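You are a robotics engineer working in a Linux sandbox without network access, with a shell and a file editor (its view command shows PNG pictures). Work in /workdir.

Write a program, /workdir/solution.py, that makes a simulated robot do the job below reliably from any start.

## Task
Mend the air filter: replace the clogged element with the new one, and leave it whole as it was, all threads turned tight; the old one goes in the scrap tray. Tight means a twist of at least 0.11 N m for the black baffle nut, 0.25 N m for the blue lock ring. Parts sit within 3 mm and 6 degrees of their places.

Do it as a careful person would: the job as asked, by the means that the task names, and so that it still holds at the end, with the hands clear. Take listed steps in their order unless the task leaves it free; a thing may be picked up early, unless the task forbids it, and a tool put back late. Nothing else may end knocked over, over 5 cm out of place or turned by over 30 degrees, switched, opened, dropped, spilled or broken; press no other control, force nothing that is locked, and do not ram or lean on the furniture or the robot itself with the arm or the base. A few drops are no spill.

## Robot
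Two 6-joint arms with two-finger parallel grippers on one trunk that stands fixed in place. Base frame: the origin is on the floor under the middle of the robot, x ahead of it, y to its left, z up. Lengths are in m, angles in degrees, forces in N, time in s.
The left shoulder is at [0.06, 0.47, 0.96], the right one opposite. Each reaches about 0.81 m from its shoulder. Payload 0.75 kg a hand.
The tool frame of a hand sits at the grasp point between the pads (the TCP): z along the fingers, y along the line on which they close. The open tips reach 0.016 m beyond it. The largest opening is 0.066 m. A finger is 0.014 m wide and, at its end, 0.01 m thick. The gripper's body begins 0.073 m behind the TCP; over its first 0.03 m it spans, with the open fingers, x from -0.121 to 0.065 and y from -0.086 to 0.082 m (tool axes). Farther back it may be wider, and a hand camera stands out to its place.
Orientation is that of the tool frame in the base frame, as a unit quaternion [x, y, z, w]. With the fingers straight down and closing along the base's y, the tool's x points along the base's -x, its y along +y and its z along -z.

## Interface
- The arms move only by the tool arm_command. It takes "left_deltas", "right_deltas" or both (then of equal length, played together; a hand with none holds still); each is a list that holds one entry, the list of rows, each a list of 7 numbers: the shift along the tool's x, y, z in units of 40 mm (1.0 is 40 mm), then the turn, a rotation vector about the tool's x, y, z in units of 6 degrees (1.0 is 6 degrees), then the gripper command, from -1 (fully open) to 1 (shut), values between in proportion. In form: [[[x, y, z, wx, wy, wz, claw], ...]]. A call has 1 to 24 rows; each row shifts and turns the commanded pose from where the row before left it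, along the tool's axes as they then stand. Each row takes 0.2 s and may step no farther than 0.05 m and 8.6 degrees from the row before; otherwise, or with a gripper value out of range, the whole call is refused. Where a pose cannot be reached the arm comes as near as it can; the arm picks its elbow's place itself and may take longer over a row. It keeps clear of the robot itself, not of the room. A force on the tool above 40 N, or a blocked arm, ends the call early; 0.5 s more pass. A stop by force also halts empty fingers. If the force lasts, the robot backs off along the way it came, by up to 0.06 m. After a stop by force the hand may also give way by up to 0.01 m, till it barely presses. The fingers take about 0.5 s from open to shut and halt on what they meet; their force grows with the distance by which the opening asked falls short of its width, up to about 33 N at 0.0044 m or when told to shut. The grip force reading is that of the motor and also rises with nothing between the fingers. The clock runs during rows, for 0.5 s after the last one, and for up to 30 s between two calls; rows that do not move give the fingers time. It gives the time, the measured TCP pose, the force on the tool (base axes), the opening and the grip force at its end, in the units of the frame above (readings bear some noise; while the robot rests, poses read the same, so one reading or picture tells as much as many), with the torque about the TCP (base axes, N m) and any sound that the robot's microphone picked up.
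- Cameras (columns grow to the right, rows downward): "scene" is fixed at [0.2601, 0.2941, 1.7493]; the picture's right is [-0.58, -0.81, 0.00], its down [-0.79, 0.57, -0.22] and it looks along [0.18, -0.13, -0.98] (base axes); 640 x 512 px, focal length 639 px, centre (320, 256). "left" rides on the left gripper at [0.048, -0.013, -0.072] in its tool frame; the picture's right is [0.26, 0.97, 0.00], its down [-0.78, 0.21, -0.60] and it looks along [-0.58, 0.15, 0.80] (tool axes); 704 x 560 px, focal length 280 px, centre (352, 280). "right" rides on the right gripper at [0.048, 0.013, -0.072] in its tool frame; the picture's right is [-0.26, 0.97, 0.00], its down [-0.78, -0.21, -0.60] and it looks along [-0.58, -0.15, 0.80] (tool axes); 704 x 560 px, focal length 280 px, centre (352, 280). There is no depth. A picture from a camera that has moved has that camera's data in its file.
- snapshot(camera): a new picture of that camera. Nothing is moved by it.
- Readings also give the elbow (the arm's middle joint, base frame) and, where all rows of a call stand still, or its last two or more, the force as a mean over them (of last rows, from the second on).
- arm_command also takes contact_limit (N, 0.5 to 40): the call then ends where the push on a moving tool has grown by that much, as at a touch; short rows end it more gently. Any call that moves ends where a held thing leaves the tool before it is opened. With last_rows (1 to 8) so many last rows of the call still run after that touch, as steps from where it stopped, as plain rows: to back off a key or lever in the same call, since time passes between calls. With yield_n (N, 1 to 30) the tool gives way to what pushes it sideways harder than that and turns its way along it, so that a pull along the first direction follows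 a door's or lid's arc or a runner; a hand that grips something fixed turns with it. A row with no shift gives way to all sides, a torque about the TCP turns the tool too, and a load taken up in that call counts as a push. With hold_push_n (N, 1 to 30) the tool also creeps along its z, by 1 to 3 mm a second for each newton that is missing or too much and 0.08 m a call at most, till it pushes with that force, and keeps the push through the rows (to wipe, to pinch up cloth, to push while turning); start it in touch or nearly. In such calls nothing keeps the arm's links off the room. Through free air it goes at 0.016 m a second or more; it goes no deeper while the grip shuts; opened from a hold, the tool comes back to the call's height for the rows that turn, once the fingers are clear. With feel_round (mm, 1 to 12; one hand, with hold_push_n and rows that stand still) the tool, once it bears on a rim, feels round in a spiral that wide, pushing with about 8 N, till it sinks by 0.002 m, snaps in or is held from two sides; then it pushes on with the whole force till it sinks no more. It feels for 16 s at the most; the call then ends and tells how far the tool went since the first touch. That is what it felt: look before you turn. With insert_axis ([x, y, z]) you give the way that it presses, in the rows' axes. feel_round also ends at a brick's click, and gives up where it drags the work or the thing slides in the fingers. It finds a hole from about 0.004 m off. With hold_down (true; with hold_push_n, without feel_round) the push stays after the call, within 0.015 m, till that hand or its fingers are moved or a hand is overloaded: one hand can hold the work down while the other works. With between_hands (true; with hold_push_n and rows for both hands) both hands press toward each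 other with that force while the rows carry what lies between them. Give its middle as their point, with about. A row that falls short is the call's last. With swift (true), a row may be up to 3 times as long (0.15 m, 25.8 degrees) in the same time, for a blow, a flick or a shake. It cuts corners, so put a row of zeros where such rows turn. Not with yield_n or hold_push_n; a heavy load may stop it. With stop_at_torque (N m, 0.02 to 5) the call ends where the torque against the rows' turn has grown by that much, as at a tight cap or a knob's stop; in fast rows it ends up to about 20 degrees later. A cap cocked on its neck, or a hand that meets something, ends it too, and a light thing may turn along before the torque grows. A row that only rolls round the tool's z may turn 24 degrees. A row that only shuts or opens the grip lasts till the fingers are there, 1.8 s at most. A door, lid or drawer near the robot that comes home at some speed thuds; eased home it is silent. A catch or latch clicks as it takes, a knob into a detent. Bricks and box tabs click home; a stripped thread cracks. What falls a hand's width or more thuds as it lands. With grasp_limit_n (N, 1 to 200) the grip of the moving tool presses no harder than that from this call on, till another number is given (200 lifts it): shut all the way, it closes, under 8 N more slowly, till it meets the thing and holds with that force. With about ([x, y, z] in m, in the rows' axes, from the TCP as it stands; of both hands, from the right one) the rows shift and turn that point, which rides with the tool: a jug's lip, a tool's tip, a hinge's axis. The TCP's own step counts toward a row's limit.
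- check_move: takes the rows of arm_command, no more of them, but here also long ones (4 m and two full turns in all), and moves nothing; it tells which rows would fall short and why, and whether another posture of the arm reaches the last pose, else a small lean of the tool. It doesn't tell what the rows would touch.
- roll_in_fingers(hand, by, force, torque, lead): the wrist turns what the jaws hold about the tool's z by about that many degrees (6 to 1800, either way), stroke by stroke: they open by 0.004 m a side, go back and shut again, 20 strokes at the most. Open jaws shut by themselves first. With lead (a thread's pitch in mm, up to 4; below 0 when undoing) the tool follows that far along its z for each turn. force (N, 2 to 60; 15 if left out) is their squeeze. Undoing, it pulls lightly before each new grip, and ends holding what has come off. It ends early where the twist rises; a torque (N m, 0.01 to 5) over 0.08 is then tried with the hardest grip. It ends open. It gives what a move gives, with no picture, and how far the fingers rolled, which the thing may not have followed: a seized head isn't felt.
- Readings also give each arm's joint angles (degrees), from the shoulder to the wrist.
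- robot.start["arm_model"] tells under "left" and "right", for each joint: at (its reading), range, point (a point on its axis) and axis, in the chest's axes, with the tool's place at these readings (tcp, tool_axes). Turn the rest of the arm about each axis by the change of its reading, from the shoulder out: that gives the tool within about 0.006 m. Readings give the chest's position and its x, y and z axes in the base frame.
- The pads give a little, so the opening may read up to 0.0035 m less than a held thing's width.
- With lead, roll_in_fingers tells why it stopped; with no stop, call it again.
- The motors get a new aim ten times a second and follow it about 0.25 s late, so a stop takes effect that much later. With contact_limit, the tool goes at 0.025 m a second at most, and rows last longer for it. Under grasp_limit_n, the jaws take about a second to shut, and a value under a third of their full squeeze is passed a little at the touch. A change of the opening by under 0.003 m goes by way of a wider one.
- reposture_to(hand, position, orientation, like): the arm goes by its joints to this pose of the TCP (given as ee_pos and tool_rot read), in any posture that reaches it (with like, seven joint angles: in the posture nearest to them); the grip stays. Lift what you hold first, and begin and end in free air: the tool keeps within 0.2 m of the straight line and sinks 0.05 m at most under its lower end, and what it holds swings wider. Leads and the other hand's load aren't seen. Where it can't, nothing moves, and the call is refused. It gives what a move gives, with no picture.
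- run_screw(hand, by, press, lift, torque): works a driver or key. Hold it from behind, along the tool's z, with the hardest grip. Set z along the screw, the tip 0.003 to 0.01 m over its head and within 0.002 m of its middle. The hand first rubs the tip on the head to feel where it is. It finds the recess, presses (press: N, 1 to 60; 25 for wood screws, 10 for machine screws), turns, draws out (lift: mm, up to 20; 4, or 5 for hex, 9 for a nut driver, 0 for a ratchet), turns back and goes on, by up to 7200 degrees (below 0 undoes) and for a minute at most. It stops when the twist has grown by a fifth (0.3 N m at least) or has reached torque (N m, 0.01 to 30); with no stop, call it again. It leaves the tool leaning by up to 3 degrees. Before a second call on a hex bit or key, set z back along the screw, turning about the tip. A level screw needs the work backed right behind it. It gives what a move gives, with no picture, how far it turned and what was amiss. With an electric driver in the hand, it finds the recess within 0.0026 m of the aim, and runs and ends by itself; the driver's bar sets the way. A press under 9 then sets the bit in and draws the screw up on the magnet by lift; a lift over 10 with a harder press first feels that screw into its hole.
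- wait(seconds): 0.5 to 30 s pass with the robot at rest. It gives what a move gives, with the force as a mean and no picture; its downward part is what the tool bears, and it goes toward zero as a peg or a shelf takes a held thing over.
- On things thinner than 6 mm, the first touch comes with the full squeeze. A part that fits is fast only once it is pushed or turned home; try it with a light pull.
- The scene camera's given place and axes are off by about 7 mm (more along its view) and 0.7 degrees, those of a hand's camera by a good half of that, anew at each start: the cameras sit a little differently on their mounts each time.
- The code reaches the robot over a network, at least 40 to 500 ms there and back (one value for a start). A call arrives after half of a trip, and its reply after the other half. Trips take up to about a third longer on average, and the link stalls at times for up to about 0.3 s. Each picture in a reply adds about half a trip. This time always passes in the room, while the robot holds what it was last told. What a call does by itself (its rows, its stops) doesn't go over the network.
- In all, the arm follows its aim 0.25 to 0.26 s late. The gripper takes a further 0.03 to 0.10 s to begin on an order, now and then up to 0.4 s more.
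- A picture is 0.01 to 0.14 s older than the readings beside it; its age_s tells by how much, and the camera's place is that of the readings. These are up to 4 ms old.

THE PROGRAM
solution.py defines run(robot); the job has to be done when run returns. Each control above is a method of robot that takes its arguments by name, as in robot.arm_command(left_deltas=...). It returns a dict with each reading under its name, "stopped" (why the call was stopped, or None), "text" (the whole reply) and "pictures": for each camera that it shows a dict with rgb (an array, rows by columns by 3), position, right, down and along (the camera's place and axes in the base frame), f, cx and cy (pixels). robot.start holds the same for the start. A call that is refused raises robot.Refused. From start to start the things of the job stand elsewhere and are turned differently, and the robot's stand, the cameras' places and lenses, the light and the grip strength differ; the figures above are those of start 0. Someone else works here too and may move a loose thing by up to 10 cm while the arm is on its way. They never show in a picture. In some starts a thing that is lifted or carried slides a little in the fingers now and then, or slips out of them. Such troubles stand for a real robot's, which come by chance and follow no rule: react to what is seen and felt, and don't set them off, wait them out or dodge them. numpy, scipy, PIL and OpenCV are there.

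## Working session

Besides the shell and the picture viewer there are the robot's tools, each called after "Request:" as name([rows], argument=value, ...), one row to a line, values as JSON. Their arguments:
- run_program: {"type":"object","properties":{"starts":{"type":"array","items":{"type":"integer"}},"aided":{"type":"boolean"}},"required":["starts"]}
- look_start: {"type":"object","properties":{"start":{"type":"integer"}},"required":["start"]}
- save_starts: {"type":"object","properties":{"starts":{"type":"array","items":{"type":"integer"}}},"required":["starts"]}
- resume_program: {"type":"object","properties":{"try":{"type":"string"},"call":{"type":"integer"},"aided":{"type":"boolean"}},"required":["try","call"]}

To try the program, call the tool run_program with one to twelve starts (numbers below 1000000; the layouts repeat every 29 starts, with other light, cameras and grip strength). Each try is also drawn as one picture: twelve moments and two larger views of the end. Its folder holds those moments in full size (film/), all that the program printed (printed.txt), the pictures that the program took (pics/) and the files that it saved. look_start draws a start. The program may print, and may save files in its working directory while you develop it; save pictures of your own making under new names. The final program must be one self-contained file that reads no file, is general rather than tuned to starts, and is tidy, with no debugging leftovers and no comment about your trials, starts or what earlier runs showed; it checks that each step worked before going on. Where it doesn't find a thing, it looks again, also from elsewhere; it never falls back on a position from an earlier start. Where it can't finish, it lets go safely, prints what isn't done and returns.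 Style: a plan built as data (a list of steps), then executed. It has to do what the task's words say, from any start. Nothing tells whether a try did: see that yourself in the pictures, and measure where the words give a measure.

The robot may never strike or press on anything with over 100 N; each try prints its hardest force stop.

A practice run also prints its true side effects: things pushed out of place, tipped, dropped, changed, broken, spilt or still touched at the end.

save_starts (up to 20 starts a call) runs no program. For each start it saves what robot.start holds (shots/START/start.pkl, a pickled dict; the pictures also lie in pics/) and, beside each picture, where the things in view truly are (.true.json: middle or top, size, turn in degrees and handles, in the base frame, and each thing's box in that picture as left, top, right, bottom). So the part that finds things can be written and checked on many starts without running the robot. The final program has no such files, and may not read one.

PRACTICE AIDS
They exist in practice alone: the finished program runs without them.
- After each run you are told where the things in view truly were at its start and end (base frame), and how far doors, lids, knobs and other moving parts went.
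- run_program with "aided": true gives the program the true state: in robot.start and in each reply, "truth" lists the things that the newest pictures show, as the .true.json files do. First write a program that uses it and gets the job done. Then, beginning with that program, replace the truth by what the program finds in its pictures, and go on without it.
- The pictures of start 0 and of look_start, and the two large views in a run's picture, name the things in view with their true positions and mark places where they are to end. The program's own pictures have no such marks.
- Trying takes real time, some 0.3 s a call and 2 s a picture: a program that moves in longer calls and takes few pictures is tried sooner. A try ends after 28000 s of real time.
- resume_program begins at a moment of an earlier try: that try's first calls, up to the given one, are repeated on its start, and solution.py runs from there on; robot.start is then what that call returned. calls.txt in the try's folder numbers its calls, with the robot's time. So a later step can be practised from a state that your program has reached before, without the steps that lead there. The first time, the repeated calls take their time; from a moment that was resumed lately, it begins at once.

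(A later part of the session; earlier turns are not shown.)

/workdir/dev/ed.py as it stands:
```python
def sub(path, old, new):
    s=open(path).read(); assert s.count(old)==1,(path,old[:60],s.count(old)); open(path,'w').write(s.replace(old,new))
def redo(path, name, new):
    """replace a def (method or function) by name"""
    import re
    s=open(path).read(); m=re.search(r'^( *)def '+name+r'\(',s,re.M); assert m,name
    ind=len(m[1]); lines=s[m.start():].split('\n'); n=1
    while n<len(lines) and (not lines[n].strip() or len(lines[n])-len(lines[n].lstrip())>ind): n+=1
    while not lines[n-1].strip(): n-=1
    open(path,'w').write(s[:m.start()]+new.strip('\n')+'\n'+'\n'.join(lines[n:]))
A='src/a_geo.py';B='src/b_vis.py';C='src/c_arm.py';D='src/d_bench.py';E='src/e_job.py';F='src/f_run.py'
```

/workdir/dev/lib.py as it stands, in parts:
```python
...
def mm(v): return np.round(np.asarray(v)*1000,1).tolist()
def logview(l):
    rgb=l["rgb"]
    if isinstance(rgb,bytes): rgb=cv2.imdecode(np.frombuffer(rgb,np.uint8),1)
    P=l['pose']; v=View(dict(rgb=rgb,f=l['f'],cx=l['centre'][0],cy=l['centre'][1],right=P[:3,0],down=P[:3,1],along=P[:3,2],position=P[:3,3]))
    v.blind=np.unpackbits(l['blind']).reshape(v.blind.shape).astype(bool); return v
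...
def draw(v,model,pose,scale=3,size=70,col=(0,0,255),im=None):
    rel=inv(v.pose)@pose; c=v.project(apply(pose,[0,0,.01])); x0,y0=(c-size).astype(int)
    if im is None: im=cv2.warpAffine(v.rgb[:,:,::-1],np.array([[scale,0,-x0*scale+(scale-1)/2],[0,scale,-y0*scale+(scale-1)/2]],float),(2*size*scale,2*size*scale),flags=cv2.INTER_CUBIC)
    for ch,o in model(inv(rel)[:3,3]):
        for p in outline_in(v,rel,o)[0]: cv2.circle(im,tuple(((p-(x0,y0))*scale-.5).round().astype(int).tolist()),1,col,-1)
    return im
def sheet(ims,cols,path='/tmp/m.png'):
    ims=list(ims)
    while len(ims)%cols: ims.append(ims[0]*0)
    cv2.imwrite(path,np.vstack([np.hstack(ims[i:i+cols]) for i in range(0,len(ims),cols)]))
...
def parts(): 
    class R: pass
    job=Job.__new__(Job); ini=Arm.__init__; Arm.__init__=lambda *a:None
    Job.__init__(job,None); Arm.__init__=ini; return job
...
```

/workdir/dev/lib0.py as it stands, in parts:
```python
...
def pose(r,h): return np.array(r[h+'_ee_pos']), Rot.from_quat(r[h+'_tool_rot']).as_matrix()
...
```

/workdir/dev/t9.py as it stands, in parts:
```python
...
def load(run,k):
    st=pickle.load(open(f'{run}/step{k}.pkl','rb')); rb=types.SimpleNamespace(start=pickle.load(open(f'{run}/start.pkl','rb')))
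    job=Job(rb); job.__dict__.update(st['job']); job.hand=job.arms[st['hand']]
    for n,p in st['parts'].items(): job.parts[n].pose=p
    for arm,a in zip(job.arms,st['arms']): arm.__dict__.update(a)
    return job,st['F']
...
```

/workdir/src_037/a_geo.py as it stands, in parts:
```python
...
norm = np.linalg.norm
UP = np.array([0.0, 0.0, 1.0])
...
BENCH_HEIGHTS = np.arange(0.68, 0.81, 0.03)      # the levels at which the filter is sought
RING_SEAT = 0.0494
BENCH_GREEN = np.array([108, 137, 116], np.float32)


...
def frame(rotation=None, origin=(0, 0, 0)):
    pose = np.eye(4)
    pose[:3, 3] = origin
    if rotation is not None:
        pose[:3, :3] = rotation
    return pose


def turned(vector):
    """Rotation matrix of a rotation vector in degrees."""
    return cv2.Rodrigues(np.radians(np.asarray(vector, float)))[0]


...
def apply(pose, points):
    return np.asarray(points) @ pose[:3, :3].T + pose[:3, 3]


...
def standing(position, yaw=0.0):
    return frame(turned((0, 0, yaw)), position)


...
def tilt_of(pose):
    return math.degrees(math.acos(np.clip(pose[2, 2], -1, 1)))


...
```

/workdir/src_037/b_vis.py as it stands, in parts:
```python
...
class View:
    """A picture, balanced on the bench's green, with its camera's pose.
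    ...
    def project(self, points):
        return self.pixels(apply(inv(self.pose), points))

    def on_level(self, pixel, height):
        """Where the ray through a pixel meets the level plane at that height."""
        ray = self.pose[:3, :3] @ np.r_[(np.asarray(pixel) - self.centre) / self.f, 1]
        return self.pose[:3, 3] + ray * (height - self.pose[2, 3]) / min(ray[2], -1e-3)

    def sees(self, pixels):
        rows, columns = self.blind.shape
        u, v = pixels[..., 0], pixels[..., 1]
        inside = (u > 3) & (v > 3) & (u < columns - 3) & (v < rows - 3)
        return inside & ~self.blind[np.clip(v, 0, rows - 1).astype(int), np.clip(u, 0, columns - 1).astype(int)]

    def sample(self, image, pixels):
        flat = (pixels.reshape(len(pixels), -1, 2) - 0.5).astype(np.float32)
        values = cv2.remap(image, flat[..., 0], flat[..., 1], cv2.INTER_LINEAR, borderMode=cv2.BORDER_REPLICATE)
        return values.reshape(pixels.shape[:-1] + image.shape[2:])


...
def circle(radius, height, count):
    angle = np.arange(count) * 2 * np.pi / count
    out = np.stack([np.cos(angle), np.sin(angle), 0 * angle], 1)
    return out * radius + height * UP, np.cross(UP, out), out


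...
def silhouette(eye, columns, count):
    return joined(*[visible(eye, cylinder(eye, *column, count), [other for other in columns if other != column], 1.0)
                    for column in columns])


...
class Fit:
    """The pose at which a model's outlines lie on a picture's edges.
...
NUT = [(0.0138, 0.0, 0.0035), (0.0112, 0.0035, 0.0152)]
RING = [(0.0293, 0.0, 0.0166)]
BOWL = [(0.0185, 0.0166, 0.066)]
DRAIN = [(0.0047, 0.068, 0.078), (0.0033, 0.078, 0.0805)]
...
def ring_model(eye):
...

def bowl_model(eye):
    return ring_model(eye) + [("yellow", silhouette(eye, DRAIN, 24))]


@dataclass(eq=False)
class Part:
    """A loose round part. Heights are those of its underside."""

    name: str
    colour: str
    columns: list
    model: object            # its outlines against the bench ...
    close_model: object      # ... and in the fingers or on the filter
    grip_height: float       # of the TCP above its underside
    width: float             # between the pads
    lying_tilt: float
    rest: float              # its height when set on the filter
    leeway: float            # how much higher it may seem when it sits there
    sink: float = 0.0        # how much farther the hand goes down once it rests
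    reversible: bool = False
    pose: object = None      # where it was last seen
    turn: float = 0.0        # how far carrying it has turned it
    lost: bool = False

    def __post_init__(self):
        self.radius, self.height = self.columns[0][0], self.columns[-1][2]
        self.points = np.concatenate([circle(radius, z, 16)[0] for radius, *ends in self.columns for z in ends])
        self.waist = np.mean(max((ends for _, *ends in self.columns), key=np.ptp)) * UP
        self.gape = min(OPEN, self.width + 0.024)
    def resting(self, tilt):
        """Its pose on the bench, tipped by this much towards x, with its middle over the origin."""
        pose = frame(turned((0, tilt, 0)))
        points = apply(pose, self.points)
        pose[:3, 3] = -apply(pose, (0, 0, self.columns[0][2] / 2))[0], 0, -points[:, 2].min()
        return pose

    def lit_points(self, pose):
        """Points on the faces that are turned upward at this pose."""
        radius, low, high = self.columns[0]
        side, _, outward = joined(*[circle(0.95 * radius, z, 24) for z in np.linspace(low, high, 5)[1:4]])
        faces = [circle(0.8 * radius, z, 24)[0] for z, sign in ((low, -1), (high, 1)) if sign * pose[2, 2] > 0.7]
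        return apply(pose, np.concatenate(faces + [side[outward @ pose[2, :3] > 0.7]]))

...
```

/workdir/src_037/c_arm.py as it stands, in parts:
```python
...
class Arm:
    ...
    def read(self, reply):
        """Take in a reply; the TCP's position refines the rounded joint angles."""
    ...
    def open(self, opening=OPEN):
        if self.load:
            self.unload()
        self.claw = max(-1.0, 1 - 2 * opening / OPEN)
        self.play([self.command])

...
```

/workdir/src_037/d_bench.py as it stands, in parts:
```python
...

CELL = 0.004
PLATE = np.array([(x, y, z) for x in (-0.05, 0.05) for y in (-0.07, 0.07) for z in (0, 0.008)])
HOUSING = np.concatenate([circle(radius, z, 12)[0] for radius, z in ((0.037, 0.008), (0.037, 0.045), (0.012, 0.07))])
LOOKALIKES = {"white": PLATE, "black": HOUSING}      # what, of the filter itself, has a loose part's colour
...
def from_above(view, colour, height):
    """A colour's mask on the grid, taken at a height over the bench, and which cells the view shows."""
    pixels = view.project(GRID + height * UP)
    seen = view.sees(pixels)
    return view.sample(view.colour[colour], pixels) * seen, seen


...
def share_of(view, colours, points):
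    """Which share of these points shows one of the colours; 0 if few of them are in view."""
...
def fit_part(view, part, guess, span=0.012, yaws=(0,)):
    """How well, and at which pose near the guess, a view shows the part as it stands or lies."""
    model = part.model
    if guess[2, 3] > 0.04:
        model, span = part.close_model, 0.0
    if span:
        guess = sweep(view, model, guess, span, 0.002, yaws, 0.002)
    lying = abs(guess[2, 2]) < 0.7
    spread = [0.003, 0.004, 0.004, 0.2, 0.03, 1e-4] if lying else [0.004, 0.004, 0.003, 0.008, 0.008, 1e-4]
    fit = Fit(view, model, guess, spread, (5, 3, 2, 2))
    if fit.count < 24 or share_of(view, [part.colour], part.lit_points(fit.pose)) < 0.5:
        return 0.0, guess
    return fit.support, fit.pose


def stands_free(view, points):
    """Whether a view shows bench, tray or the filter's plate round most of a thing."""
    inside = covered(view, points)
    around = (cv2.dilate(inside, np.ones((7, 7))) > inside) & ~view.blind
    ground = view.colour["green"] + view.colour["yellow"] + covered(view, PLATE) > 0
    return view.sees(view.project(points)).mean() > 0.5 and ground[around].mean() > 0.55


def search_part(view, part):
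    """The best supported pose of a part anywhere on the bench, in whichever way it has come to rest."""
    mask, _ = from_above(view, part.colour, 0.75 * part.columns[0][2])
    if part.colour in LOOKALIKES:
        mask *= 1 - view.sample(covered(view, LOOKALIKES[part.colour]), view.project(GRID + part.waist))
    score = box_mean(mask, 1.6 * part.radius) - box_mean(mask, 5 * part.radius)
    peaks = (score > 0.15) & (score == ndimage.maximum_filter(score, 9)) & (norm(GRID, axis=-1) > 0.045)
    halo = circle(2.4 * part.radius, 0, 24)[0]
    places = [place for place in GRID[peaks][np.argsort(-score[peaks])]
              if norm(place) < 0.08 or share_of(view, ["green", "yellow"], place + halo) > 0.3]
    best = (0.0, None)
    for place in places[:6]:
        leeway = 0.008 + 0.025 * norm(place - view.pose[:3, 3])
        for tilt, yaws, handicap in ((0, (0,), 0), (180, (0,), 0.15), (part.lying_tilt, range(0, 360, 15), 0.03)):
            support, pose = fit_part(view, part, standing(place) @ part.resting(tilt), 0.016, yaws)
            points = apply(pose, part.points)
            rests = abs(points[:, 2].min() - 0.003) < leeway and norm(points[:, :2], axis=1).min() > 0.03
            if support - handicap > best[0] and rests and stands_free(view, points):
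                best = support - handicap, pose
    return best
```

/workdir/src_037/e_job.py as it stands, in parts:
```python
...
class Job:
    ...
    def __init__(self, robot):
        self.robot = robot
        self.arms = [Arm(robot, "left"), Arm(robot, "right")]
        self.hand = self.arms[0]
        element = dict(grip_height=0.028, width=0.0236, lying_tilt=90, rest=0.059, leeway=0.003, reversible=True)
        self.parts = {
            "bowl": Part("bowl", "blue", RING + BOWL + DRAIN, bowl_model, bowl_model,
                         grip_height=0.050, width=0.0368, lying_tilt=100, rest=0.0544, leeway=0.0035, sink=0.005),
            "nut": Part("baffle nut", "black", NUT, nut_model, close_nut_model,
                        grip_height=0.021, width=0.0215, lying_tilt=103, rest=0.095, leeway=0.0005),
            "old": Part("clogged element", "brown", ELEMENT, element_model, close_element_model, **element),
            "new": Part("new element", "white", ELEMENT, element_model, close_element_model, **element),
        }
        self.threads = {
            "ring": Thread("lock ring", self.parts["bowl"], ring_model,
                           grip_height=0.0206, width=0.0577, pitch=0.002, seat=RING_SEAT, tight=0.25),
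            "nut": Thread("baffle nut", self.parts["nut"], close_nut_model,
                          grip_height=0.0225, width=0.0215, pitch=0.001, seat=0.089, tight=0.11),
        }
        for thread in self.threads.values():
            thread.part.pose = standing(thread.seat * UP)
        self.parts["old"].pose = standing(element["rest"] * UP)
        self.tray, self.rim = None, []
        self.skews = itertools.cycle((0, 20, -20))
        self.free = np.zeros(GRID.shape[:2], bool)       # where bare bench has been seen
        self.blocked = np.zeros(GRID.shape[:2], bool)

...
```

View /tmp/m.png

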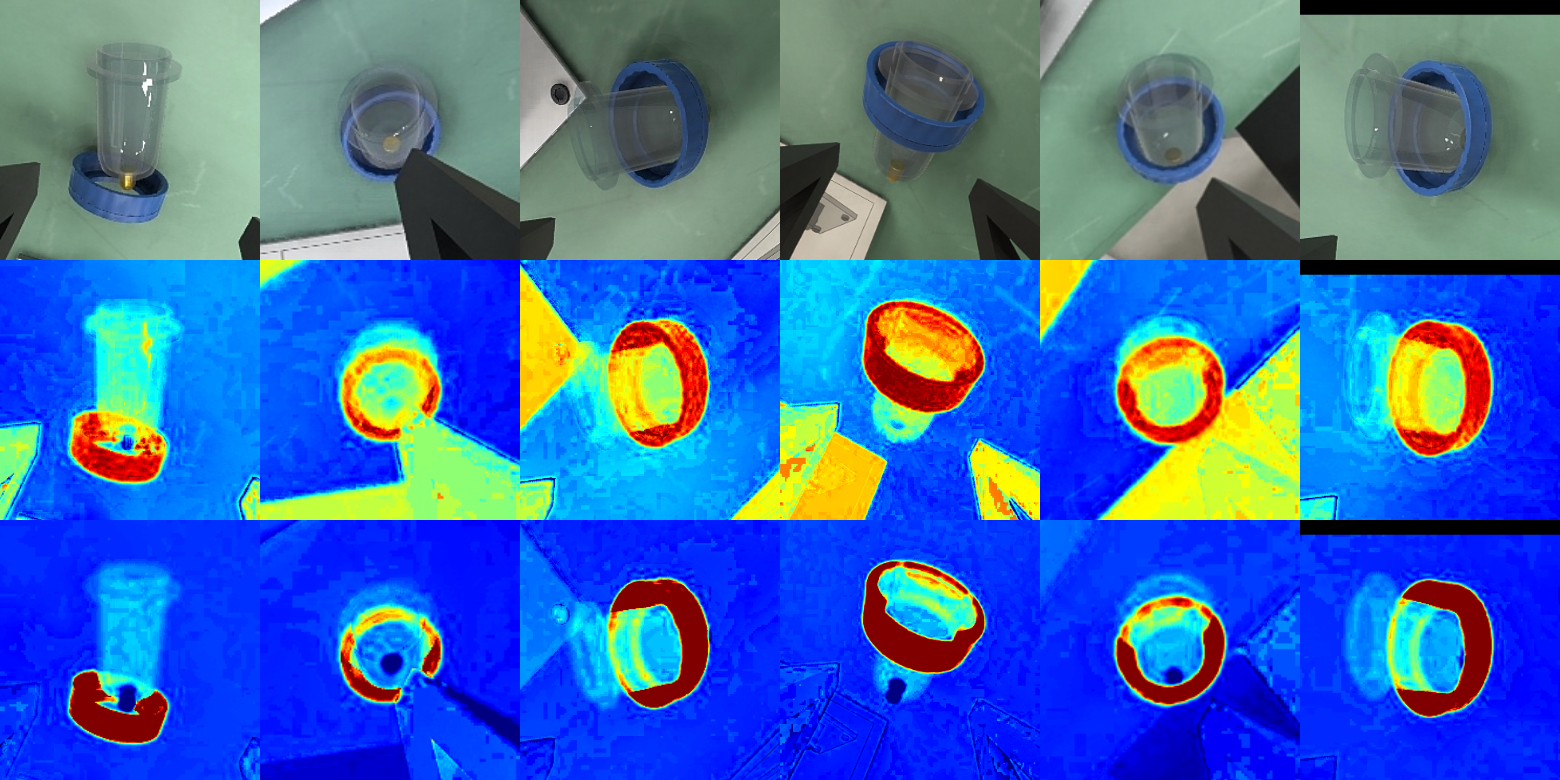

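```bash
cd /workdir; cat > /tmp/e.py <<'E'
exec(open('/workdir/dev/ed.py').read())
sub(B,'''def bowl_model(eye):
    return ring_model(eye) + [("yellow", silhouette(eye, DRAIN, 24))]
''','''def bowl_model(eye):
    return ring_model(eye) + [("yellow", silhouette(eye, DRAIN, 24))]


def tumbled_model(eye):
    return [("blue", silhouette(eye, RING, 96))]


def drain_outside(view, pose):
    """The pose of a ring if the bowl's drain shows where it should, else None."""
    around = np.concatenate([circle(radius, z, 12)[0] for radius in (0.003, 0.008) for z in (0.068, 0.073, 0.078)])
    return pose if share_of(view, ["yellow"], apply(pose, around)) > 0.1 else None


def drain_inside(view, pose):
    """The pose of an overturned ring, else None; one that lies flat counts as tipped towards the drain in it."""
    if tilt_of(pose) < 160:
        return pose if tilt_of(pose) > TUMBLED else None
    points, across, _ = circle(0.014, 0.006, 36)
    yellow = view.sample(view.channel["yellow"], view.project(points + pose[:3, 3] * (1, 1, 0)))
    if yellow.max() < 20:
        return None
    toward = across[yellow.argmax()]
    return frame(turned(165 * toward) @ np.c_[np.cross(toward, UP), toward, UP], pose[:3, 3])
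''')
sub(A,'RING_SEAT = 0.0494\n','RING_SEAT = 0.0494\nTUMBLED = 110                    # tipped over farther than this, the bowl does not stay home in its ring\n')
sub(B,'''    lying_tilt: float
    rest: float              # its height when set on the filter
    leeway: float            # how much higher it may seem when it sits there
    sink: float = 0.0        # how much farther the hand goes down once it rests
    reversible: bool = False
''','''    stances: dict            # the tilts at which it comes to rest, each with how unlikely that is
    rest: float = 0.0        # its height when set on the filter
    leeway: float = 0.0      # how much higher it may seem when it sits there
    sink: float = 0.0        # how much farther the hand goes down once it rests
    slant: float = 0.0       # the best angle between its axis and the fingers
    reversible: bool = False
    check: object = None     # a further test of a fitted pose
    tumbled: object = None   # the Part as which it is seen and taken once it has come apart
''')
sub(D,'''    lying = abs(guess[2, 2]) < 0.7
''','''    lying = abs(guess[2, 2]) < 0.9
''')
sub(D,'''    if fit.count < 24 or share_of(view, [part.colour], part.lit_points(fit.pose)) < 0.5:
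        return 0.0, guess
    return fit.support, fit.pose
''','''    pose = part.check(view, fit.pose) if part.check else fit.pose
    if pose is None or fit.count < 24 or share_of(view, [part.colour], part.lit_points(fit.pose)) < 0.5:
        return 0.0, guess
    return fit.support, pose
''')
sub(D,'''        for tilt, yaws, handicap in ((0, (0,), 0), (180, (0,), 0.15), (part.lying_tilt, range(0, 360, 15), 0.03)):
''','''        for tilt, handicap in part.stances.items():
            yaws = range(0, 360, 15) if tilt % 180 else (0,)
''')
sub(E,'''        element = dict(grip_height=0.028, width=0.0236, lying_tilt=90, rest=0.059, leeway=0.003, reversible=True)
        self.parts = {
            "bowl": Part("bowl", "blue", RING + BOWL + DRAIN, bowl_model, bowl_model,
                         grip_height=0.050, width=0.0368, lying_tilt=100, rest=0.0544, leeway=0.0035, sink=0.005),
            "nut": Part("baffle nut", "black", NUT, nut_model, close_nut_model,
                        grip_height=0.021, width=0.0215, lying_tilt=103, rest=0.095, leeway=0.0005),
''','''        element = dict(grip_height=0.028, width=0.0236, stances={0: 0, 90: 0.03, 180: 0.15}, rest=0.059, leeway=0.003,
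                       reversible=True)
        tumbled = Part("bowl", "blue", RING, tumbled_model, tumbled_model, grip_height=0.0, width=0.0577,
                       stances={120: 0, 140: 0, 180: 0}, slant=140, check=drain_inside)
        self.parts = {
            "bowl": Part("bowl", "blue", RING + BOWL + DRAIN, bowl_model, bowl_model, grip_height=0.050, width=0.0368,
                         stances={0: 0, 100: 0.03}, rest=0.0544, leeway=0.0035, sink=0.005, check=drain_outside,
                         tumbled=tumbled),
            "nut": Part("baffle nut", "black", NUT, nut_model, close_nut_model, grip_height=0.021, width=0.0215,
                        stances={0: 0, 103: 0.03, 180: 0.15}, rest=0.095, leeway=0.0005),
''')
E
python3 /tmp/e.py; cat > /tmp/t1.py <<'E'
exec(open('/workdir/dev/lib.py').read())
from multiprocessing import Pool
job=parts(); bowl=job.parts['bowl']; ring=bowl.tumbled
def one(d):
    out=[]
    try: L=pickle.load(open(d+'/log.pkl','rb'))
    except Exception: return out
    cnt={}
    for i,l in enumerate(L):
        r=l['truth'].get('blue lock ring'); b=l['truth'].get('clear filter bowl')
        if not r or not b or l['load'] or b['tilt']<45 or l['F'] is None: continue
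        c=np.r_[np.array(r['centre'][:2])-l['F'],r['centre'][2]-.74]; key=(r['tilt']//3,b['tilt']//3)
        v=logview(l)
        if not v.sees(v.project(c+np.array([(x,y,0) for x in(-.02,.02) for y in (-.02,.02)]))).all(): continue
        cnt[key]=cnt.get(key,0)+1
        if cnt[key]>7: continue
        sb,pb=search_part(v,bowl); sr,pr=search_part(v,ring)
        hd=np.array(r['centre'][:2])-b['centre'][:2]
        f=lambda s,p:'-' if p is None else f"{s:.2f} err {mm(apply(p,ring.waist)-c)} tilt {tilt_of(p):.0f} head {math.degrees(math.atan2(p[1,2],p[0,2])):.0f}"
        out.append(f"{d[5:]} #{i} r{r['tilt']} b{b['tilt']} h{math.degrees(math.atan2(hd[1],hd[0])):.0f} d{norm(v.pose[:3,3]-c):.2f} | bowl {f(sb,pb)} | ring {f(sr,pr)}")
    return out
with Pool(6) as p:
    for o in p.map(one,sorted(glob.glob('runs/02[57]_*'))):
        for s in o: print(s)
E
nproc; time python3 /tmp/t1.py
```

```text
2
025_start1 #19 r132 b116 h0 d0.25 | bowl - | ring 0.58 err [-3.1, 0.5, -8.8] tilt 140 head -44
025_start1 #20 r132 b116 h0 d0.26 | bowl - | ring 0.51 err [-1.8, 3.6, -4.7] tilt 124 head 85
025_start1 #21 r132 b116 h0 d0.31 | bowl - | ring -
025_start1 #22 r132 b116 h0 d0.33 | bowl - | ring -
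025_start1 #26 r132 b116 h0 d0.45 | bowl - | ring 0.96 err [-1.1, 6.8, -2.4] tilt 135 head 101
025_start1 #30 r132 b116 h0 d0.24 | bowl - | ring 0.69 err [-0.3, -0.1, 0.3] tilt 143 head 96
025_start1 #32 r132 b116 h0 d0.29 | bowl - | ring -
025_start12 #24 r116 b104 h167 d0.27 | bowl - | ring 1.00 err [1.9, -0.7, -2.3] tilt 117 head -14
025_start12 #25 r116 b104 h167 d0.34 | bowl - | ring 0.92 err [0.8, -0.3, 0.2] tilt 121 head -11
025_start12 #26 r116 b104 h167 d0.21 | bowl - | ring 0.98 err [-3.1, 0.1, -5.0] tilt 117 head -15
025_start12 #27 r116 b104 h167 d0.15 | bowl - | ring 0.62 err [-1.0, -0.5, 0.7] tilt 116 head -15
025_start12 #28 r116 b104 h167 d0.10 | bowl - | ring 0.28 err [-49.0, -9.6, -2.8] tilt 139 head 76
025_start12 #29 r116 b104 h167 d0.34 | bowl - | ring 1.00 err [1.7, -0.3, -0.7] tilt 120 head -11
025_start12 #30 r116 b104 h167 d0.20 | bowl - | ring 0.97 err [-2.3, -0.6, -2.5] tilt 117 head -15
025_start123 #20 r93 b105 h44 d0.21 | bowl 0.49 err [2.5, 2.9, -1.7] tilt 95 head -137 | ring 0.66 err [4.4, 6.3, -4.8] tilt 141 head -134
025_start123 #22 r93 b105 h44 d0.21 | bowl 0.59 err [5.0, 3.7, -6.1] tilt 94 head -137 | ring 0.64 err [5.4, 5.7, -5.1] tilt 144 head -132
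025_start123 #23 r93 b105 h44 d0.37 | bowl 0.55 err [6.5, -2.5, 0.6] tilt 99 head -144 | ring -
025_start123 #24 r93 b105 h44 d0.21 | bowl 0.57 err [4.7, 3.8, -6.6] tilt 94 head -137 | ring 0.64 err [5.3, 6.0, -5.9] tilt 145 head -132
025_start123 #25 r93 b105 h44 d0.17 | bowl - | ring -
025_start123 #26 r93 b105 h44 d0.12 | bowl - | ring -
025_start123 #50 r90 b97 h-169 d0.34 | bowl - | ring 0.40 err [10.9, 7.4, -10.2] tilt 146 head 119
025_start123 #51 r90 b97 h-169 d0.20 | bowl - | ring 0.71 err [7.6, 1.7, -7.3] tilt 141 head -179
025_start123 #52 r90 b97 h-169 d0.21 | bowl - | ring 0.66 err [-7.1, -1.2, -5.0] tilt 144 head 0
025_start123 #54 r90 b97 h-169 d0.21 | bowl - | ring 0.63 err [-7.2, -1.3, -5.1] tilt 144 head 1
025_start14 #23 r175 b131 h-5 d0.28 | bowl - | ring 0.80 err [-1.1, -0.6, 4.5] tilt 139 head 50
025_start14 #26 r175 b131 h-5 d0.40 | bowl - | ring -
025_start14 #28 r175 b131 h-5 d0.36 | bowl - | ring 0.50 err [-5.2, -3.9, 11.8] tilt 137 head 84
025_start14 #29 r175 b131 h-5 d0.39 | bowl - | ring -
025_start14 #30 r175 b131 h-5 d0.49 | bowl - | ring -
025_start14 #40 r175 b131 h-5 d0.45 | bowl - | ring -
025_start14 #47 r175 b131 h-5 d0.40 | bowl - | ring -
025_start2 #18 r101 b103 h70 d0.40 | bowl - | ring -
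025_start2 #20 r101 b103 h70 d0.50 | bowl - | ring -
025_start2 #23 r101 b103 h70 d0.59 | bowl - | ring -
025_start2 #25 r101 b103 h70 d0.48 | bowl - | ring -
025_start2 #41 r101 b103 h70 d0.50 | bowl - | ring -
025_start2 #44 r101 b103 h70 d0.59 | bowl - | ring -
025_start2 #46 r101 b103 h70 d0.48 | bowl - | ring -
025_start3 #18 r135 b119 h72 d0.25 | bowl - | ring 0.99 err [0.5, -0.6, 1.5] tilt 134 head 58
025_start3 #19 r135 b119 h72 d0.32 | bowl - | ring 0.53 err [22.4, 11.3, -18.8] tilt 165 head 110
025_start3 #20 r135 b119 h72 d0.34 | bowl - | ring 0.31 err [1.4, 11.2, 0.9] tilt 140 head -70
025_start3 #21 r135 b119 h72 d0.35 | bowl - | ring 0.94 err [2.4, -1.1, -1.1] tilt 137 head 59
025_start3 #22 r135 b119 h72 d0.18 | bowl - | ring 0.55 err [0.8, 3.7, 1.9] tilt 135 head -111
025_start3 #23 r135 b119 h72 d0.32 | bowl - | ring 0.54 err [16.4, 5.7, -17.2] tilt 165 head 80
025_start3 #24 r135 b119 h72 d0.33 | bowl - | ring 0.43 err [0.7, 7.3, -1.3] tilt 141 head -49
027_start12 #18 r124 b108 h175 d0.25 | bowl - | ring 0.85 err [2.2, -0.8, -2.5] tilt 143 head -54
027_start12 #19 r124 b108 h175 d0.32 | bowl - | ring 0.35 err [8.3, 6.1, -4.4] tilt 142 head -93
027_start12 #20 r124 b108 h175 d0.34 | bowl - | ring 0.37 err [9.9, 6.8, -3.0] tilt 146 head -82
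027_start12 #23 r124 b108 h175 d0.37 | bowl - | ring 0.86 err [9.4, 12.1, -12.3] tilt 112 head 91
027_start12 #24 r124 b108 h175 d0.34 | bowl - | ring 0.95 err [2.3, 6.7, -6.2] tilt 126 head -1
027_start12 #25 r124 b108 h175 d0.47 | bowl - | ring 0.92 err [10.7, -11.7, -10.0] tilt 137 head -51
027_start12 #26 r124 b108 h175 d0.47 | bowl - | ring 0.89 err [0.5, -3.7, -1.8] tilt 122 head 1
027_start123 #19 r95 b104 h-4 d0.21 | bowl 0.75 err [2.8, 1.6, -3.1] tilt 95 head 177 | ring 0.63 err [6.2, 1.9, -4.3] tilt 140 head 173
027_start123 #20 r95 b104 h-4 d0.17 | bowl - | ring -
027_start123 #21 r95 b104 h-4 d0.12 | bowl - | ring -
027_start123 #36 r135 b121 h90 d0.27 | bowl - | ring -
027_start123 #37 r135 b121 h90 d0.35 | bowl - | ring -
027_start123 #38 r135 b121 h90 d0.37 | bowl - | ring 0.56 err [3.5, 7.2, -5.3] tilt 137 head -17
027_start123 #42 r135 b121 h90 d0.40 | bowl - | ring 0.94 err [4.0, 6.4, -5.2] tilt 137 head 45
027_start123 #43 r135 b121 h90 d0.19 | bowl - | ring 0.45 err [0.3, 1.3, -0.6] tilt 126 head 118
027_start123 #44 r135 b121 h90 d0.35 | bowl - | ring -
027_start123 #45 r135 b121 h90 d0.37 | bowl - | ring 0.62 err [3.5, 6.9, -5.2] tilt 138 head -13
027_start206 #18 r116 b106 h-146 d0.25 | bowl - | ring 0.94 err [1.0, -0.0, -1.1] tilt 117 head 34
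027_start206 #19 r116 b106 h-146 d0.33 | bowl - | ring 0.81 err [-1.5, -1.1, 2.8] tilt 140 head 16
027_start206 #20 r116 b106 h-146 d0.34 | bowl - | ring 0.98 err [-1.2, -1.1, 2.1] tilt 119 head 34
027_start206 #21 r116 b106 h-146 d0.35 | bowl - | ring 0.87 err [3.8, -1.3, -3.4] tilt 119 head 35
027_start206 #22 r116 b106 h-146 d0.33 | bowl - | ring 0.77 err [3.3, 0.8, -2.3] tilt 140 head -47
027_start206 #23 r116 b106 h-146 d0.36 | bowl - | ring 0.81 err [3.2, 2.3, -5.0] tilt 123 head 24
027_start206 #24 r116 b106 h-146 d0.39 | bowl - | ring 0.99 err [-1.8, -2.0, 2.1] tilt 118 head 35
real	1m4.330s
user	1m57.712s
sys	0m2.458s
```

```bash
cd /workdir; cat > /tmp/a.py <<'E'
exec(open('/workdir/dev/lib.py').read())
job=parts(); bowl=job.parts['bowl']; ring=bowl.tumbled
ims=[];im2=[]
for d,i,t,h in [('025_start3',22,135,58),('027_start206',43,116,34),('025_start123',25,93,-137),('027_start123',20,95,177),('027_start12',18,124,0),('025_start14',23,175,-5)]:
    l=pickle.load(open('runs/'+d+'/log.pkl','rb'))[i]; r=l['truth']['blue lock ring']; c=np.r_[np.array(r['centre'][:2])-l['F'],r['centre'][2]-.74]
    v=logview(l); g=standing(c,h)@frame(turned((0,t,0)))@frame(origin=-ring.waist)
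    f=Fit(v,tumbled_model,g,[.003,.003,.003,.2,.2,1e-4],(5,3,2,2)); print(d,i,f.support,f.count,mm(apply(f.pose,ring.waist)-c),tilt_of(f.pose))
    m=lambda eye: tumbled_model(eye)+[('',circle(0.0255,0,40)),('',circle(0.0192,0.0166,30))]
    size=int(0.05*v.f/norm(v.pose[:3,3]-c)*1.1); sc=6
    ims.append(cv2.resize(draw(v,m,f.pose,scale=sc,size=size),(270,270),interpolation=cv2.INTER_AREA))
    im2.append(cv2.resize(draw(v,lambda e:[],f.pose,scale=sc,size=size),(270,270),interpolation=cv2.INTER_AREA))
sheet(ims+im2,6)
E
python3 /tmp/a.py
```

```text
025_start3 22 0.9722222222222222 105 [0.3, -0.7, -2.3] 135.62201658836568
027_start206 43 0.9814814814814815 106 [0.9, 1.1, 1.1] 115.72319800120952
025_start123 25 0.8240740740740741 89 [1.6, 1.3, -0.3] 93.4221084792933
027_start123 20 0.7314814814814815 79 [1.7, 2.0, 1.3] 96.3581938400968
027_start12 18 0.9444444444444444 102 [1.1, -0.7, -1.7] 126.97038277599825
025_start14 23 0.8522727272727273 75 [-0.5, -0.1, 3.1] 177.68835342970146
```

View /tmp/m.png

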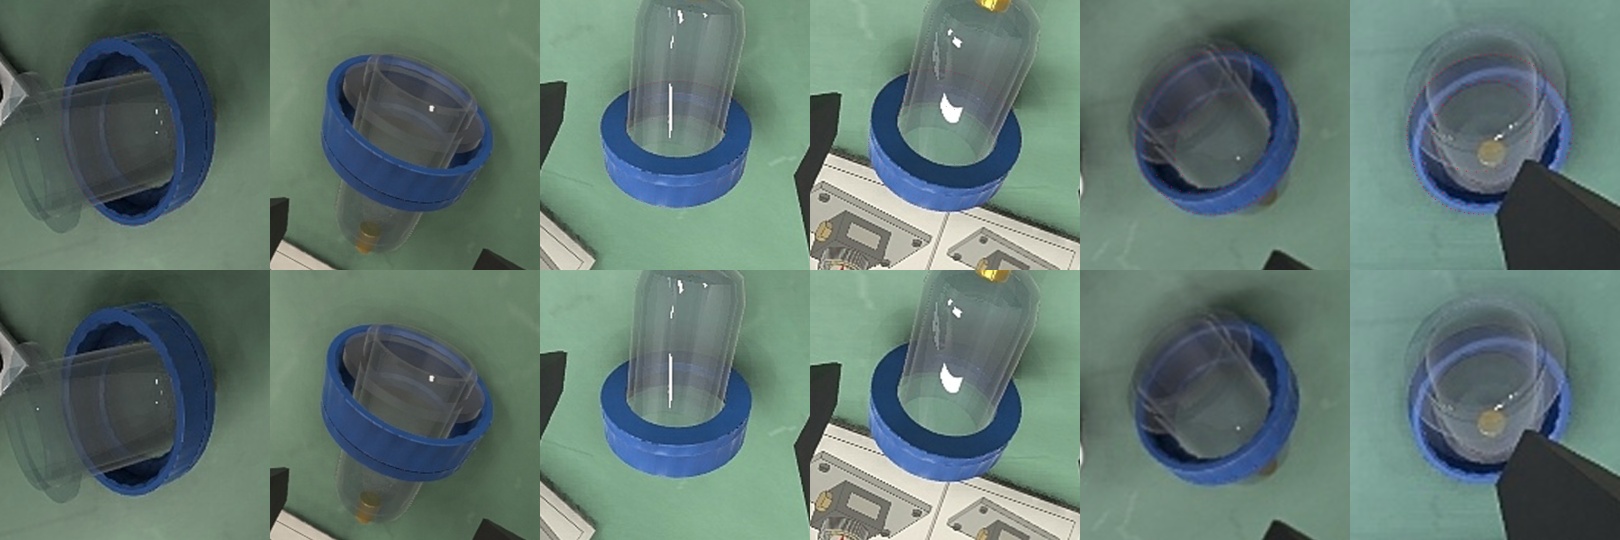

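```bash
cd /workdir; cat > /tmp/e.py <<'E'
exec(open('/workdir/dev/ed.py').read())
redo(B,'tumbled_model','''
def tumbled_model(eye):
    parts = [("blue", silhouette(eye, RING, 96))]
    if eye[2] < -0.3 * norm(eye[:2]):
        parts.append(("any", circle(0.0255, 0.0, 32)))
    return parts
''')
s=open(B).read(); i=s.index('def drain_outside'); j=s.index('@dataclass(eq=False)'); open(B,'w').write(s[:i]+s[j:])
sub(B,'''    check: object = None     # a further test of a fitted pose
''','''    check: object = None     # a further test of a fitted pose, which may correct it
''')
sub(D,'''    pose = part.check(view, fit.pose) if part.check else fit.pose
    if pose is None or fit.count < 24 or share_of(view, [part.colour], part.lit_points(fit.pose)) < 0.5:
        return 0.0, guess
    return fit.support, pose
''','''    if fit.count < 24 or share_of(view, [part.colour], part.lit_points(fit.pose)) < LIT:
        return 0.0, guess
    return fit.support, fit.pose


def check_drain(view, pose):
    """Tell by the bowl's drain which way round its ring lies. Returns that pose, or None if the view leaves it open.

    A ring that lies flat on its back counts as tipped a little towards the drain in it.
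    """
    up, down = sorted((pose, pose @ frame(turned((0, 180, 0)), RING[0][2] * UP)), key=tilt_of)
    drain = np.concatenate([circle(radius, z, 16)[0] for radius in (0.004, 0.009, 0.014) for z in (0.069, 0.077)])
    for pose in (up, down):
        if tilt_of(pose) < TUMBLED and share_of(view, ["yellow"], apply(pose, drain)) > 0.05:
            return pose
    if tilt_of(down) < 160:
        return down if tilt_of(down) > TUMBLED else None
    points, across, _ = circle(0.014, 0.006, 36)
    yellow = view.sample(view.channel["yellow"], view.project(points + down[:3, 3] * (1, 1, 0)))
    if yellow.max() < 20:
        return None
    axis = across[yellow.argmax()]
    return frame(turned(165 * axis) @ np.c_[np.cross(axis, UP), axis, UP], down[:3, 3])
''')
sub(D,'CELL = 0.004\n','CELL = 0.004\nLIT = 0.5\n')
sub(D,'''    mask, _ = from_above(view, part.colour, 0.75 * part.columns[0][2])
''','''    level = 0.75 * part.columns[0][2]
    mask, _ = from_above(view, part.colour, level)
''')
sub(D,'''        for tilt, handicap in part.stances.items():
            yaws = range(0, 360, 15) if tilt % 180 else (0,)
            support, pose = fit_part(view, part, standing(place) @ part.resting(tilt), 0.016, yaws)
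            points = apply(pose, part.points)
            rests = abs(points[:, 2].min() - 0.003) < leeway and norm(points[:, :2], axis=1).min() > 0.03
            if support - handicap > best[0] and rests and stands_free(view, points):
                best = support - handicap, pose
''','''        for tilt, handicap in part.stances.items():
            guess = standing(place) @ part.resting(tilt)
            if tilt % 180:
                middle = apply(guess, np.mean(part.columns[0][1:]) * UP)
                guess[:3, 3] += view.on_level(view.project(place + level * UP), middle[2]) - middle
            for yaws in np.arange(0, 360, 15).reshape(4, -1) if tilt % 180 else [(0,)]:
                support, pose = fit_part(view, part, guess, 0.016, yaws)
                points = apply(pose, part.points)
                rests = abs(points[:, 2].min() - 0.003) < leeway and norm(points[:, :2], axis=1).min() > 0.03
                if support - handicap > best[0] and rests and stands_free(view, points):
                    best = support - handicap, pose
''')
sub(E,'stances={120: 0, 140: 0, 180: 0}, slant=140, check=drain_inside)','stances={95: 0, 117: 0, 137: 0, 180: 0}, slant=140, check=check_drain)')
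sub(E,'stances={0: 0, 100: 0.03}, rest=0.0544, leeway=0.0035, sink=0.005, check=drain_outside,\n                         tumbled=tumbled),','stances={0: 0}, rest=0.0544, leeway=0.0035, sink=0.005, check=check_drain, tumbled=tumbled),')
E
python3 /tmp/e.py; cat > dev/tumb.py <<'E'
exec(open('/workdir/dev/lib.py').read())
HEAD={'025_start1':None,'025_start12':-14,'025_start123':-137,'025_start14':-5,'025_start3':58,'027_start12':0,'027_start206':34}
def gather(pattern,most=7,far=0.36):
    out=[]
    for d in sorted(glob.glob(pattern)):
        try: L=pickle.load(open(d+'/log.pkl','rb'))
        except Exception: continue
        cnt={}
        for i,l in enumerate(L):
            r=l['truth'].get('blue lock ring'); b=l['truth'].get('clear filter bowl')
            if not r or not b or l['load'] or b['tilt']<45 or l['F'] is None: continue
            c=np.r_[np.array(r['centre'][:2])-l['F'],r['centre'][2]-.74]; key=(r['tilt']//3,b['tilt']//3)
            v=logview(l)
            if norm(v.pose[:3,3]-c)>far or not v.sees(v.project(c+np.array([(x,y,0) for x in(-.02,.02) for y in (-.02,.02)]))).all(): continue
            cnt[key]=cnt.get(key,0)+1
            if cnt[key]<=most: out.append(dict(d=d[5:],i=i,r=r,b=b,c=c,l=l))
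    return out
E
cat > /tmp/t1.py <<'E'
exec(open('/workdir/dev/tumb.py').read())
from multiprocessing import Pool
import os
job=parts(); bowl=job.parts['bowl']; ring=bowl.tumbled
if not os.path.exists('/tmp/tumb.pkl'): pickle.dump(gather('runs/02[57]_*'),open('/tmp/tumb.pkl','wb'))
CS=pickle.load(open('/tmp/tumb.pkl','rb'))
if len(sys.argv)>1: LIT=float(sys.argv[1])
def one(k):
    cs=CS[k]; v=logview(cs['l']); c=cs['c']; t=time.time()
    sb,pb=search_part(v,bowl); sr,pr=search_part(v,ring)
    s,p=max([(sb,pb),(sr,pr)],key=lambda x:x[0]); q=None if p is None else check_drain(v,p)
    f=lambda p:'-' if p is None else f"e{norm(apply(p,ring.waist)-c)*1000:.0f} t{tilt_of(p):.0f} h{math.degrees(math.atan2(p[1,2],p[0,2])):.0f}"
    return f"{cs['d']} #{cs['i']} r{cs['r']['tilt']} d{norm(v.pose[:3,3]-c):.2f} | up {sb:.2f} | ring {sr:.2f} {f(pr)} -> {f(q)} {time.time()-t:.0f}s"
with Pool(2) as p:
    for o in p.map(one,range(len(CS))): print(o)
E
time python3 /tmp/t1.py 0.25
```

```text
025_start1 #19 r132 d0.25 | up 0.33 | ring 0.94 e3 t133 h150 -> e3 t133 h150 1s
025_start1 #20 r132 d0.26 | up 0.46 | ring 0.69 e4 t135 h138 -> e4 t135 h138 1s
025_start1 #21 r132 d0.31 | up 0.38 | ring 0.86 e4 t134 h149 -> e4 t134 h149 1s
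025_start1 #22 r132 d0.33 | up 0.45 | ring 0.93 e1 t135 h163 -> e1 t135 h163 1s
025_start1 #30 r132 d0.24 | up 0.49 | ring 0.63 e1 t138 h102 -> e1 t138 h102 1s
025_start1 #32 r132 d0.29 | up 0.00 | ring 0.00 - -> - 1s
025_start1 #40 r132 d0.25 | up 0.30 | ring 0.92 e3 t133 h150 -> e3 t133 h150 1s
025_start12 #24 r116 d0.27 | up 0.00 | ring 0.96 e3 t117 h-14 -> e3 t117 h-14 1s
025_start12 #25 r116 d0.34 | up 0.00 | ring 0.94 e3 t119 h-13 -> e3 t119 h-13 5s
025_start12 #26 r116 d0.21 | up 0.00 | ring 0.98 e6 t117 h-15 -> e6 t117 h-15 4s
025_start12 #27 r116 d0.15 | up 0.00 | ring 0.73 e4 t118 h-15 -> e4 t118 h-15 3s
025_start12 #28 r116 d0.10 | up 0.00 | ring 0.31 e28 t136 h102 -> e28 t136 h102 6s
025_start12 #29 r116 d0.34 | up 0.00 | ring 0.92 e3 t118 h-12 -> e3 t118 h-12 3s
025_start12 #30 r116 d0.20 | up 0.00 | ring 0.97 e3 t117 h-15 -> e3 t117 h-15 5s
025_start123 #20 r93 d0.21 | up 0.00 | ring 0.87 e2 t93 h-132 -> e2 t93 h-132 1s
025_start123 #22 r93 d0.21 | up 0.00 | ring 0.81 e2 t93 h-132 -> e2 t93 h-132 1s
025_start123 #24 r93 d0.21 | up 0.00 | ring 0.84 e3 t93 h-132 -> e3 t93 h-132 1s
025_start123 #25 r93 d0.17 | up 0.17 | ring 0.83 e2 t93 h-132 -> e2 t93 h-132 1s
025_start123 #26 r93 d0.12 | up 0.00 | ring 0.39 e118 t180 h-133 -> - 1s
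025_start123 #50 r90 d0.34 | up 0.30 | ring 0.98 e2 t90 h-171 -> - 1s
025_start123 #51 r90 d0.20 | up 0.24 | ring 1.00 e1 t89 h-171 -> - 1s
025_start123 #52 r90 d0.21 | up 0.18 | ring 0.83 e1 t90 h8 -> - 2s
025_start123 #54 r90 d0.21 | up 0.26 | ring 0.83 e1 t90 h8 -> - 2s
025_start14 #23 r175 d0.28 | up 0.00 | ring 0.80 e3 t180 h48 -> e4 t165 h-10 1s
025_start14 #69 r175 d0.36 | up 0.55 | ring 0.88 e1 t178 h-7 -> e3 t165 h0 1s
025_start3 #18 r135 d0.25 | up 0.42 | ring 0.89 e1 t137 h57 -> e1 t137 h57 1s
025_start3 #19 r135 d0.32 | up 0.35 | ring 0.87 e1 t137 h53 -> e1 t137 h53 1s
025_start3 #20 r135 d0.34 | up 0.42 | ring 0.91 e4 t138 h79 -> e4 t138 h79 1s
025_start3 #21 r135 d0.35 | up 0.41 | ring 0.88 e3 t137 h59 -> e3 t137 h59 2s
025_start3 #22 r135 d0.18 | up 0.35 | ring 0.91 e3 t136 h58 -> e3 t136 h58 1s
025_start3 #23 r135 d0.32 | up 0.35 | ring 0.89 e1 t137 h39 -> e1 t137 h39 1s
025_start3 #24 r135 d0.33 | up 0.51 | ring 0.81 e7 t120 h14 -> e7 t120 h14 1s
027_start12 #18 r124 d0.25 | up 0.36 | ring 0.91 e2 t125 h-4 -> e2 t125 h-4 1s
027_start12 #19 r124 d0.32 | up 0.53 | ring 0.89 e2 t123 h-3 -> e2 t123 h-3 1s
027_start12 #20 r124 d0.34 | up 0.48 | ring 0.89 e2 t120 h-3 -> e2 t120 h-3 1s
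027_start12 #24 r124 d0.34 | up 0.00 | ring 0.92 e9 t126 h-1 -> e9 t126 h-1 2s
027_start123 #19 r95 d0.21 | up 0.18 | ring 0.84 e2 t95 h179 -> e2 t95 h179 4s
027_start123 #20 r95 d0.17 | up 0.00 | ring 0.00 - -> - 1s
027_start123 #21 r95 d0.12 | up 0.00 | ring 0.00 - -> - 0s
027_start123 #36 r135 d0.27 | up 0.32 | ring 0.96 e1 t137 h106 -> e1 t137 h106 1s
027_start123 #37 r135 d0.35 | up 0.21 | ring 0.91 e2 t136 h106 -> e2 t136 h106 1s
027_start123 #43 r135 d0.19 | up 0.33 | ring 0.95 e1 t135 h106 -> e1 t135 h106 1s
027_start123 #44 r135 d0.35 | up 0.21 | ring 0.91 e3 t136 h106 -> e3 t136 h106 1s
027_start123 #50 r135 d0.19 | up 0.30 | ring 0.94 e1 t135 h106 -> e1 t135 h106 1s
027_start123 #51 r135 d0.35 | up 0.18 | ring 0.95 e2 t136 h106 -> e2 t136 h106 1s
027_start123 #57 r135 d0.19 | up 0.27 | ring 0.96 e1 t136 h106 -> e1 t136 h106 1s
027_start206 #18 r116 d0.25 | up 0.35 | ring 0.87 e3 t118 h34 -> e3 t118 h34 1s
027_start206 #19 r116 d0.33 | up 0.46 | ring 0.89 e2 t118 h32 -> e2 t118 h32 2s
027_start206 #20 r116 d0.34 | up 0.00 | ring 0.96 e2 t119 h34 -> e2 t119 h34 2s
027_start206 #21 r116 d0.35 | up 0.41 | ring 0.83 e6 t119 h35 -> e6 t119 h35 2s
027_start206 #22 r116 d0.33 | up 0.28 | ring 0.73 e2 t136 h12 -> e2 t136 h12 2s
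027_start206 #25 r116 d0.20 | up 0.00 | ring 0.94 e2 t116 h33 -> e2 t116 h33 1s
027_start206 #26 r116 d0.33 | up 0.00 | ring 0.84 e7 t99 h41 -> - 2s
real	1m19.135s
user	1m56.258s
sys	0m1.249s
```

```bash
cd /workdir; python3 /tmp/t1.py 0.5 | awk '{print $1,$2,$3,$10,$15,$16,$17}' | tr '\n' ';'; cat > /tmp/a.py <<'E'
exec(open('/workdir/dev/tumb.py').read())
CS=pickle.load(open('/tmp/tumb.pkl','rb'))
for cs in CS:
    if cs['r']['tilt']>160:
        v=logview(cs['l']); points,across,_=circle(0.014,0.006,36)
        print(cs['d'],cs['i'],np.round(view_y:=v.sample(v.channel['yellow'],v.project(points+cs['c']*(1,1,0)))))
import json
for n in ['106','509','512','515','517','520','583','593','595']:
    j=json.load(open(f'runs/037_start522/pics/{n}_left.json')); j['rgb']=cv2.imread(f'runs/037_start522/pics/{n}_left.png')[:,:,::-1].copy()
    if n=='106': print({k:v for k,v in j.items() if k!='rgb'})
    im=j['rgb']; v=View(dict(rgb=im,f=1,cx=0,cy=0,right=(1,0,0),down=(0,1,0),along=(0,0,1),position=(0,0,0)))
    m=cv2.dilate(np.uint8(v.colour['blue']),np.ones((9,9))); c,lab,st,mid=cv2.connectedComponentsWithStats(m); b=1+st[1:,4].argmax(); x,y,w,h=st[b,:4]
    Y=cv2.blur(v.channel['yellow'],(2,2))[y+h//6:y+h-h//6,x+w//6:x+w-w//6]; print(n,Y.max().round(),np.median(Y).round(), np.median(v.channel['yellow'][v.colour['green']>0]).round())
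E
python3 /tmp/a.py
```

```text
025_start1 #19 r132 0.94 e3 t133 h150;025_start1 #20 r132 0.69 e4 t135 h138;025_start1 #21 r132 0.86 e4 t134 h149;025_start1 #22 r132 0.93 e1 t135 h163;025_start1 #30 r132 0.63 e1 t138 h102;025_start1 #32 r132 0.00   ;025_start1 #40 r132 0.92 e3 t133 h150;025_start12 #24 r116 0.96 e3 t117 h-14;025_start12 #25 r116 0.94 e3 t119 h-13;025_start12 #26 r116 0.98 e6 t117 h-15;025_start12 #27 r116 0.73 e4 t118 h-15;025_start12 #28 r116 0.31 e28 t136 h102;025_start12 #29 r116 0.92 e3 t118 h-12;025_start12 #30 r116 0.97 e3 t117 h-15;025_start123 #20 r93 0.87 e2 t93 h-132;025_start123 #22 r93 0.81 e2 t93 h-132;025_start123 #24 r93 0.84 e3 t93 h-132;025_start123 #25 r93 0.83 e2 t93 h-132;025_start123 #26 r93 0.39 - 1s ;025_start123 #50 r90 0.98 - 1s ;025_start123 #51 r90 1.00 - 1s ;025_start123 #52 r90 0.83 - 2s ;025_start123 #54 r90 0.83 - 2s ;025_start14 #23 r175 0.79 e3 t140 h-9;025_start14 #69 r175 0.52 e4 t136 h71;025_start3 #18 r135 0.89 e1 t137 h57;025_start3 #19 r135 0.87 e1 t137 h53;025_start3 #20 r135 0.91 e4 t138 h79;025_start3 #21 r135 0.88 e3 t137 h59;025_start3 #22 r135 0.57 - 1s ;025_start3 #23 r135 0.89 e1 t137 h39;025_start3 #24 r135 0.81 e7 t120 h14;027_start12 #18 r124 0.91 e2 t125 h-4;027_start12 #19 r124 0.89 e2 t123 h-3;027_start12 #20 r124 0.89 e2 t120 h-3;027_start12 #24 r124 0.92 e9 t126 h-1;027_start123 #19 r95 0.84 e2 t95 h179;027_start123 #20 r95 0.00   ;027_start123 #21 r95 0.00   ;027_start123 #36 r135 0.72 e9 t114 h-28;027_start123 #37 r135 0.74 - 1s ;027_start123 #43 r135 0.52 e7 t139 h91;027_start123 #44 r135 0.73 - 1s ;027_start123 #50 r135 0.54 - 1s ;027_start123 #51 r135 0.75 - 1s ;027_start123 #57 r135 0.55 - 1s ;027_start206 #18 r116 0.87 e3 t118 h34;027_start206 #19 r116 0.89 e2 t118 h32;027_start206 #20 r116 0.96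 e2 t119 h34;027_start206 #21 r116 0.83 e6 t119 h35;027_start206 #22 r116 0.73 e2 t136 h12;027_start206 #25 r116 0.94 e2 t116 h33;027_start206 #26 r116 0.84 - 2s ;025_start14 23 [26. 24. 15. -1. -8. -7. -7. -4. -8. -5. -4. -5. -8. -8. -6. -7. -6. -6. -9. -8. -6. -7. -3. -4. -4. -6. -2. -7. -7. -6. -6. -8. -5.  4. 21. 27.]
025_start14 69 [ 37.  28.  21.   8.   3.  -9.  -5.  -5. -10.  -7.  -6.  -6.  -7.  -5.  -4.  -2.  -3.  -8.  -9. -20. -42. -53. -48. -40. -28. -11.  -5.  -5.  -1.   1.   2.   0.   0.
  -4.   8.  25.]
{'position': [0.3977, 0.2104, 0.9995], 'right': [0.04, 0.9991, 0.0161], 'down': [0.7586, -0.0409, 0.6503], 'along': [0.6504, -0.0138, -0.7596], 'f': 279.9, 'cx': 352.0, 'cy': 280.0, 'age_s': 0.062}
106 41.0 -10.0 -7.0
509 85.0 -11.0 -8.0
512 94.0 -11.0 -7.0
515 84.0 -11.0 -8.0
517 43.0 -10.0 -7.0
520 83.0 -11.0 -8.0
583 104.0 -10.0 -7.0
593 38.0 -11.0 -7.0
595 44.0 -11.0 -8.0
```

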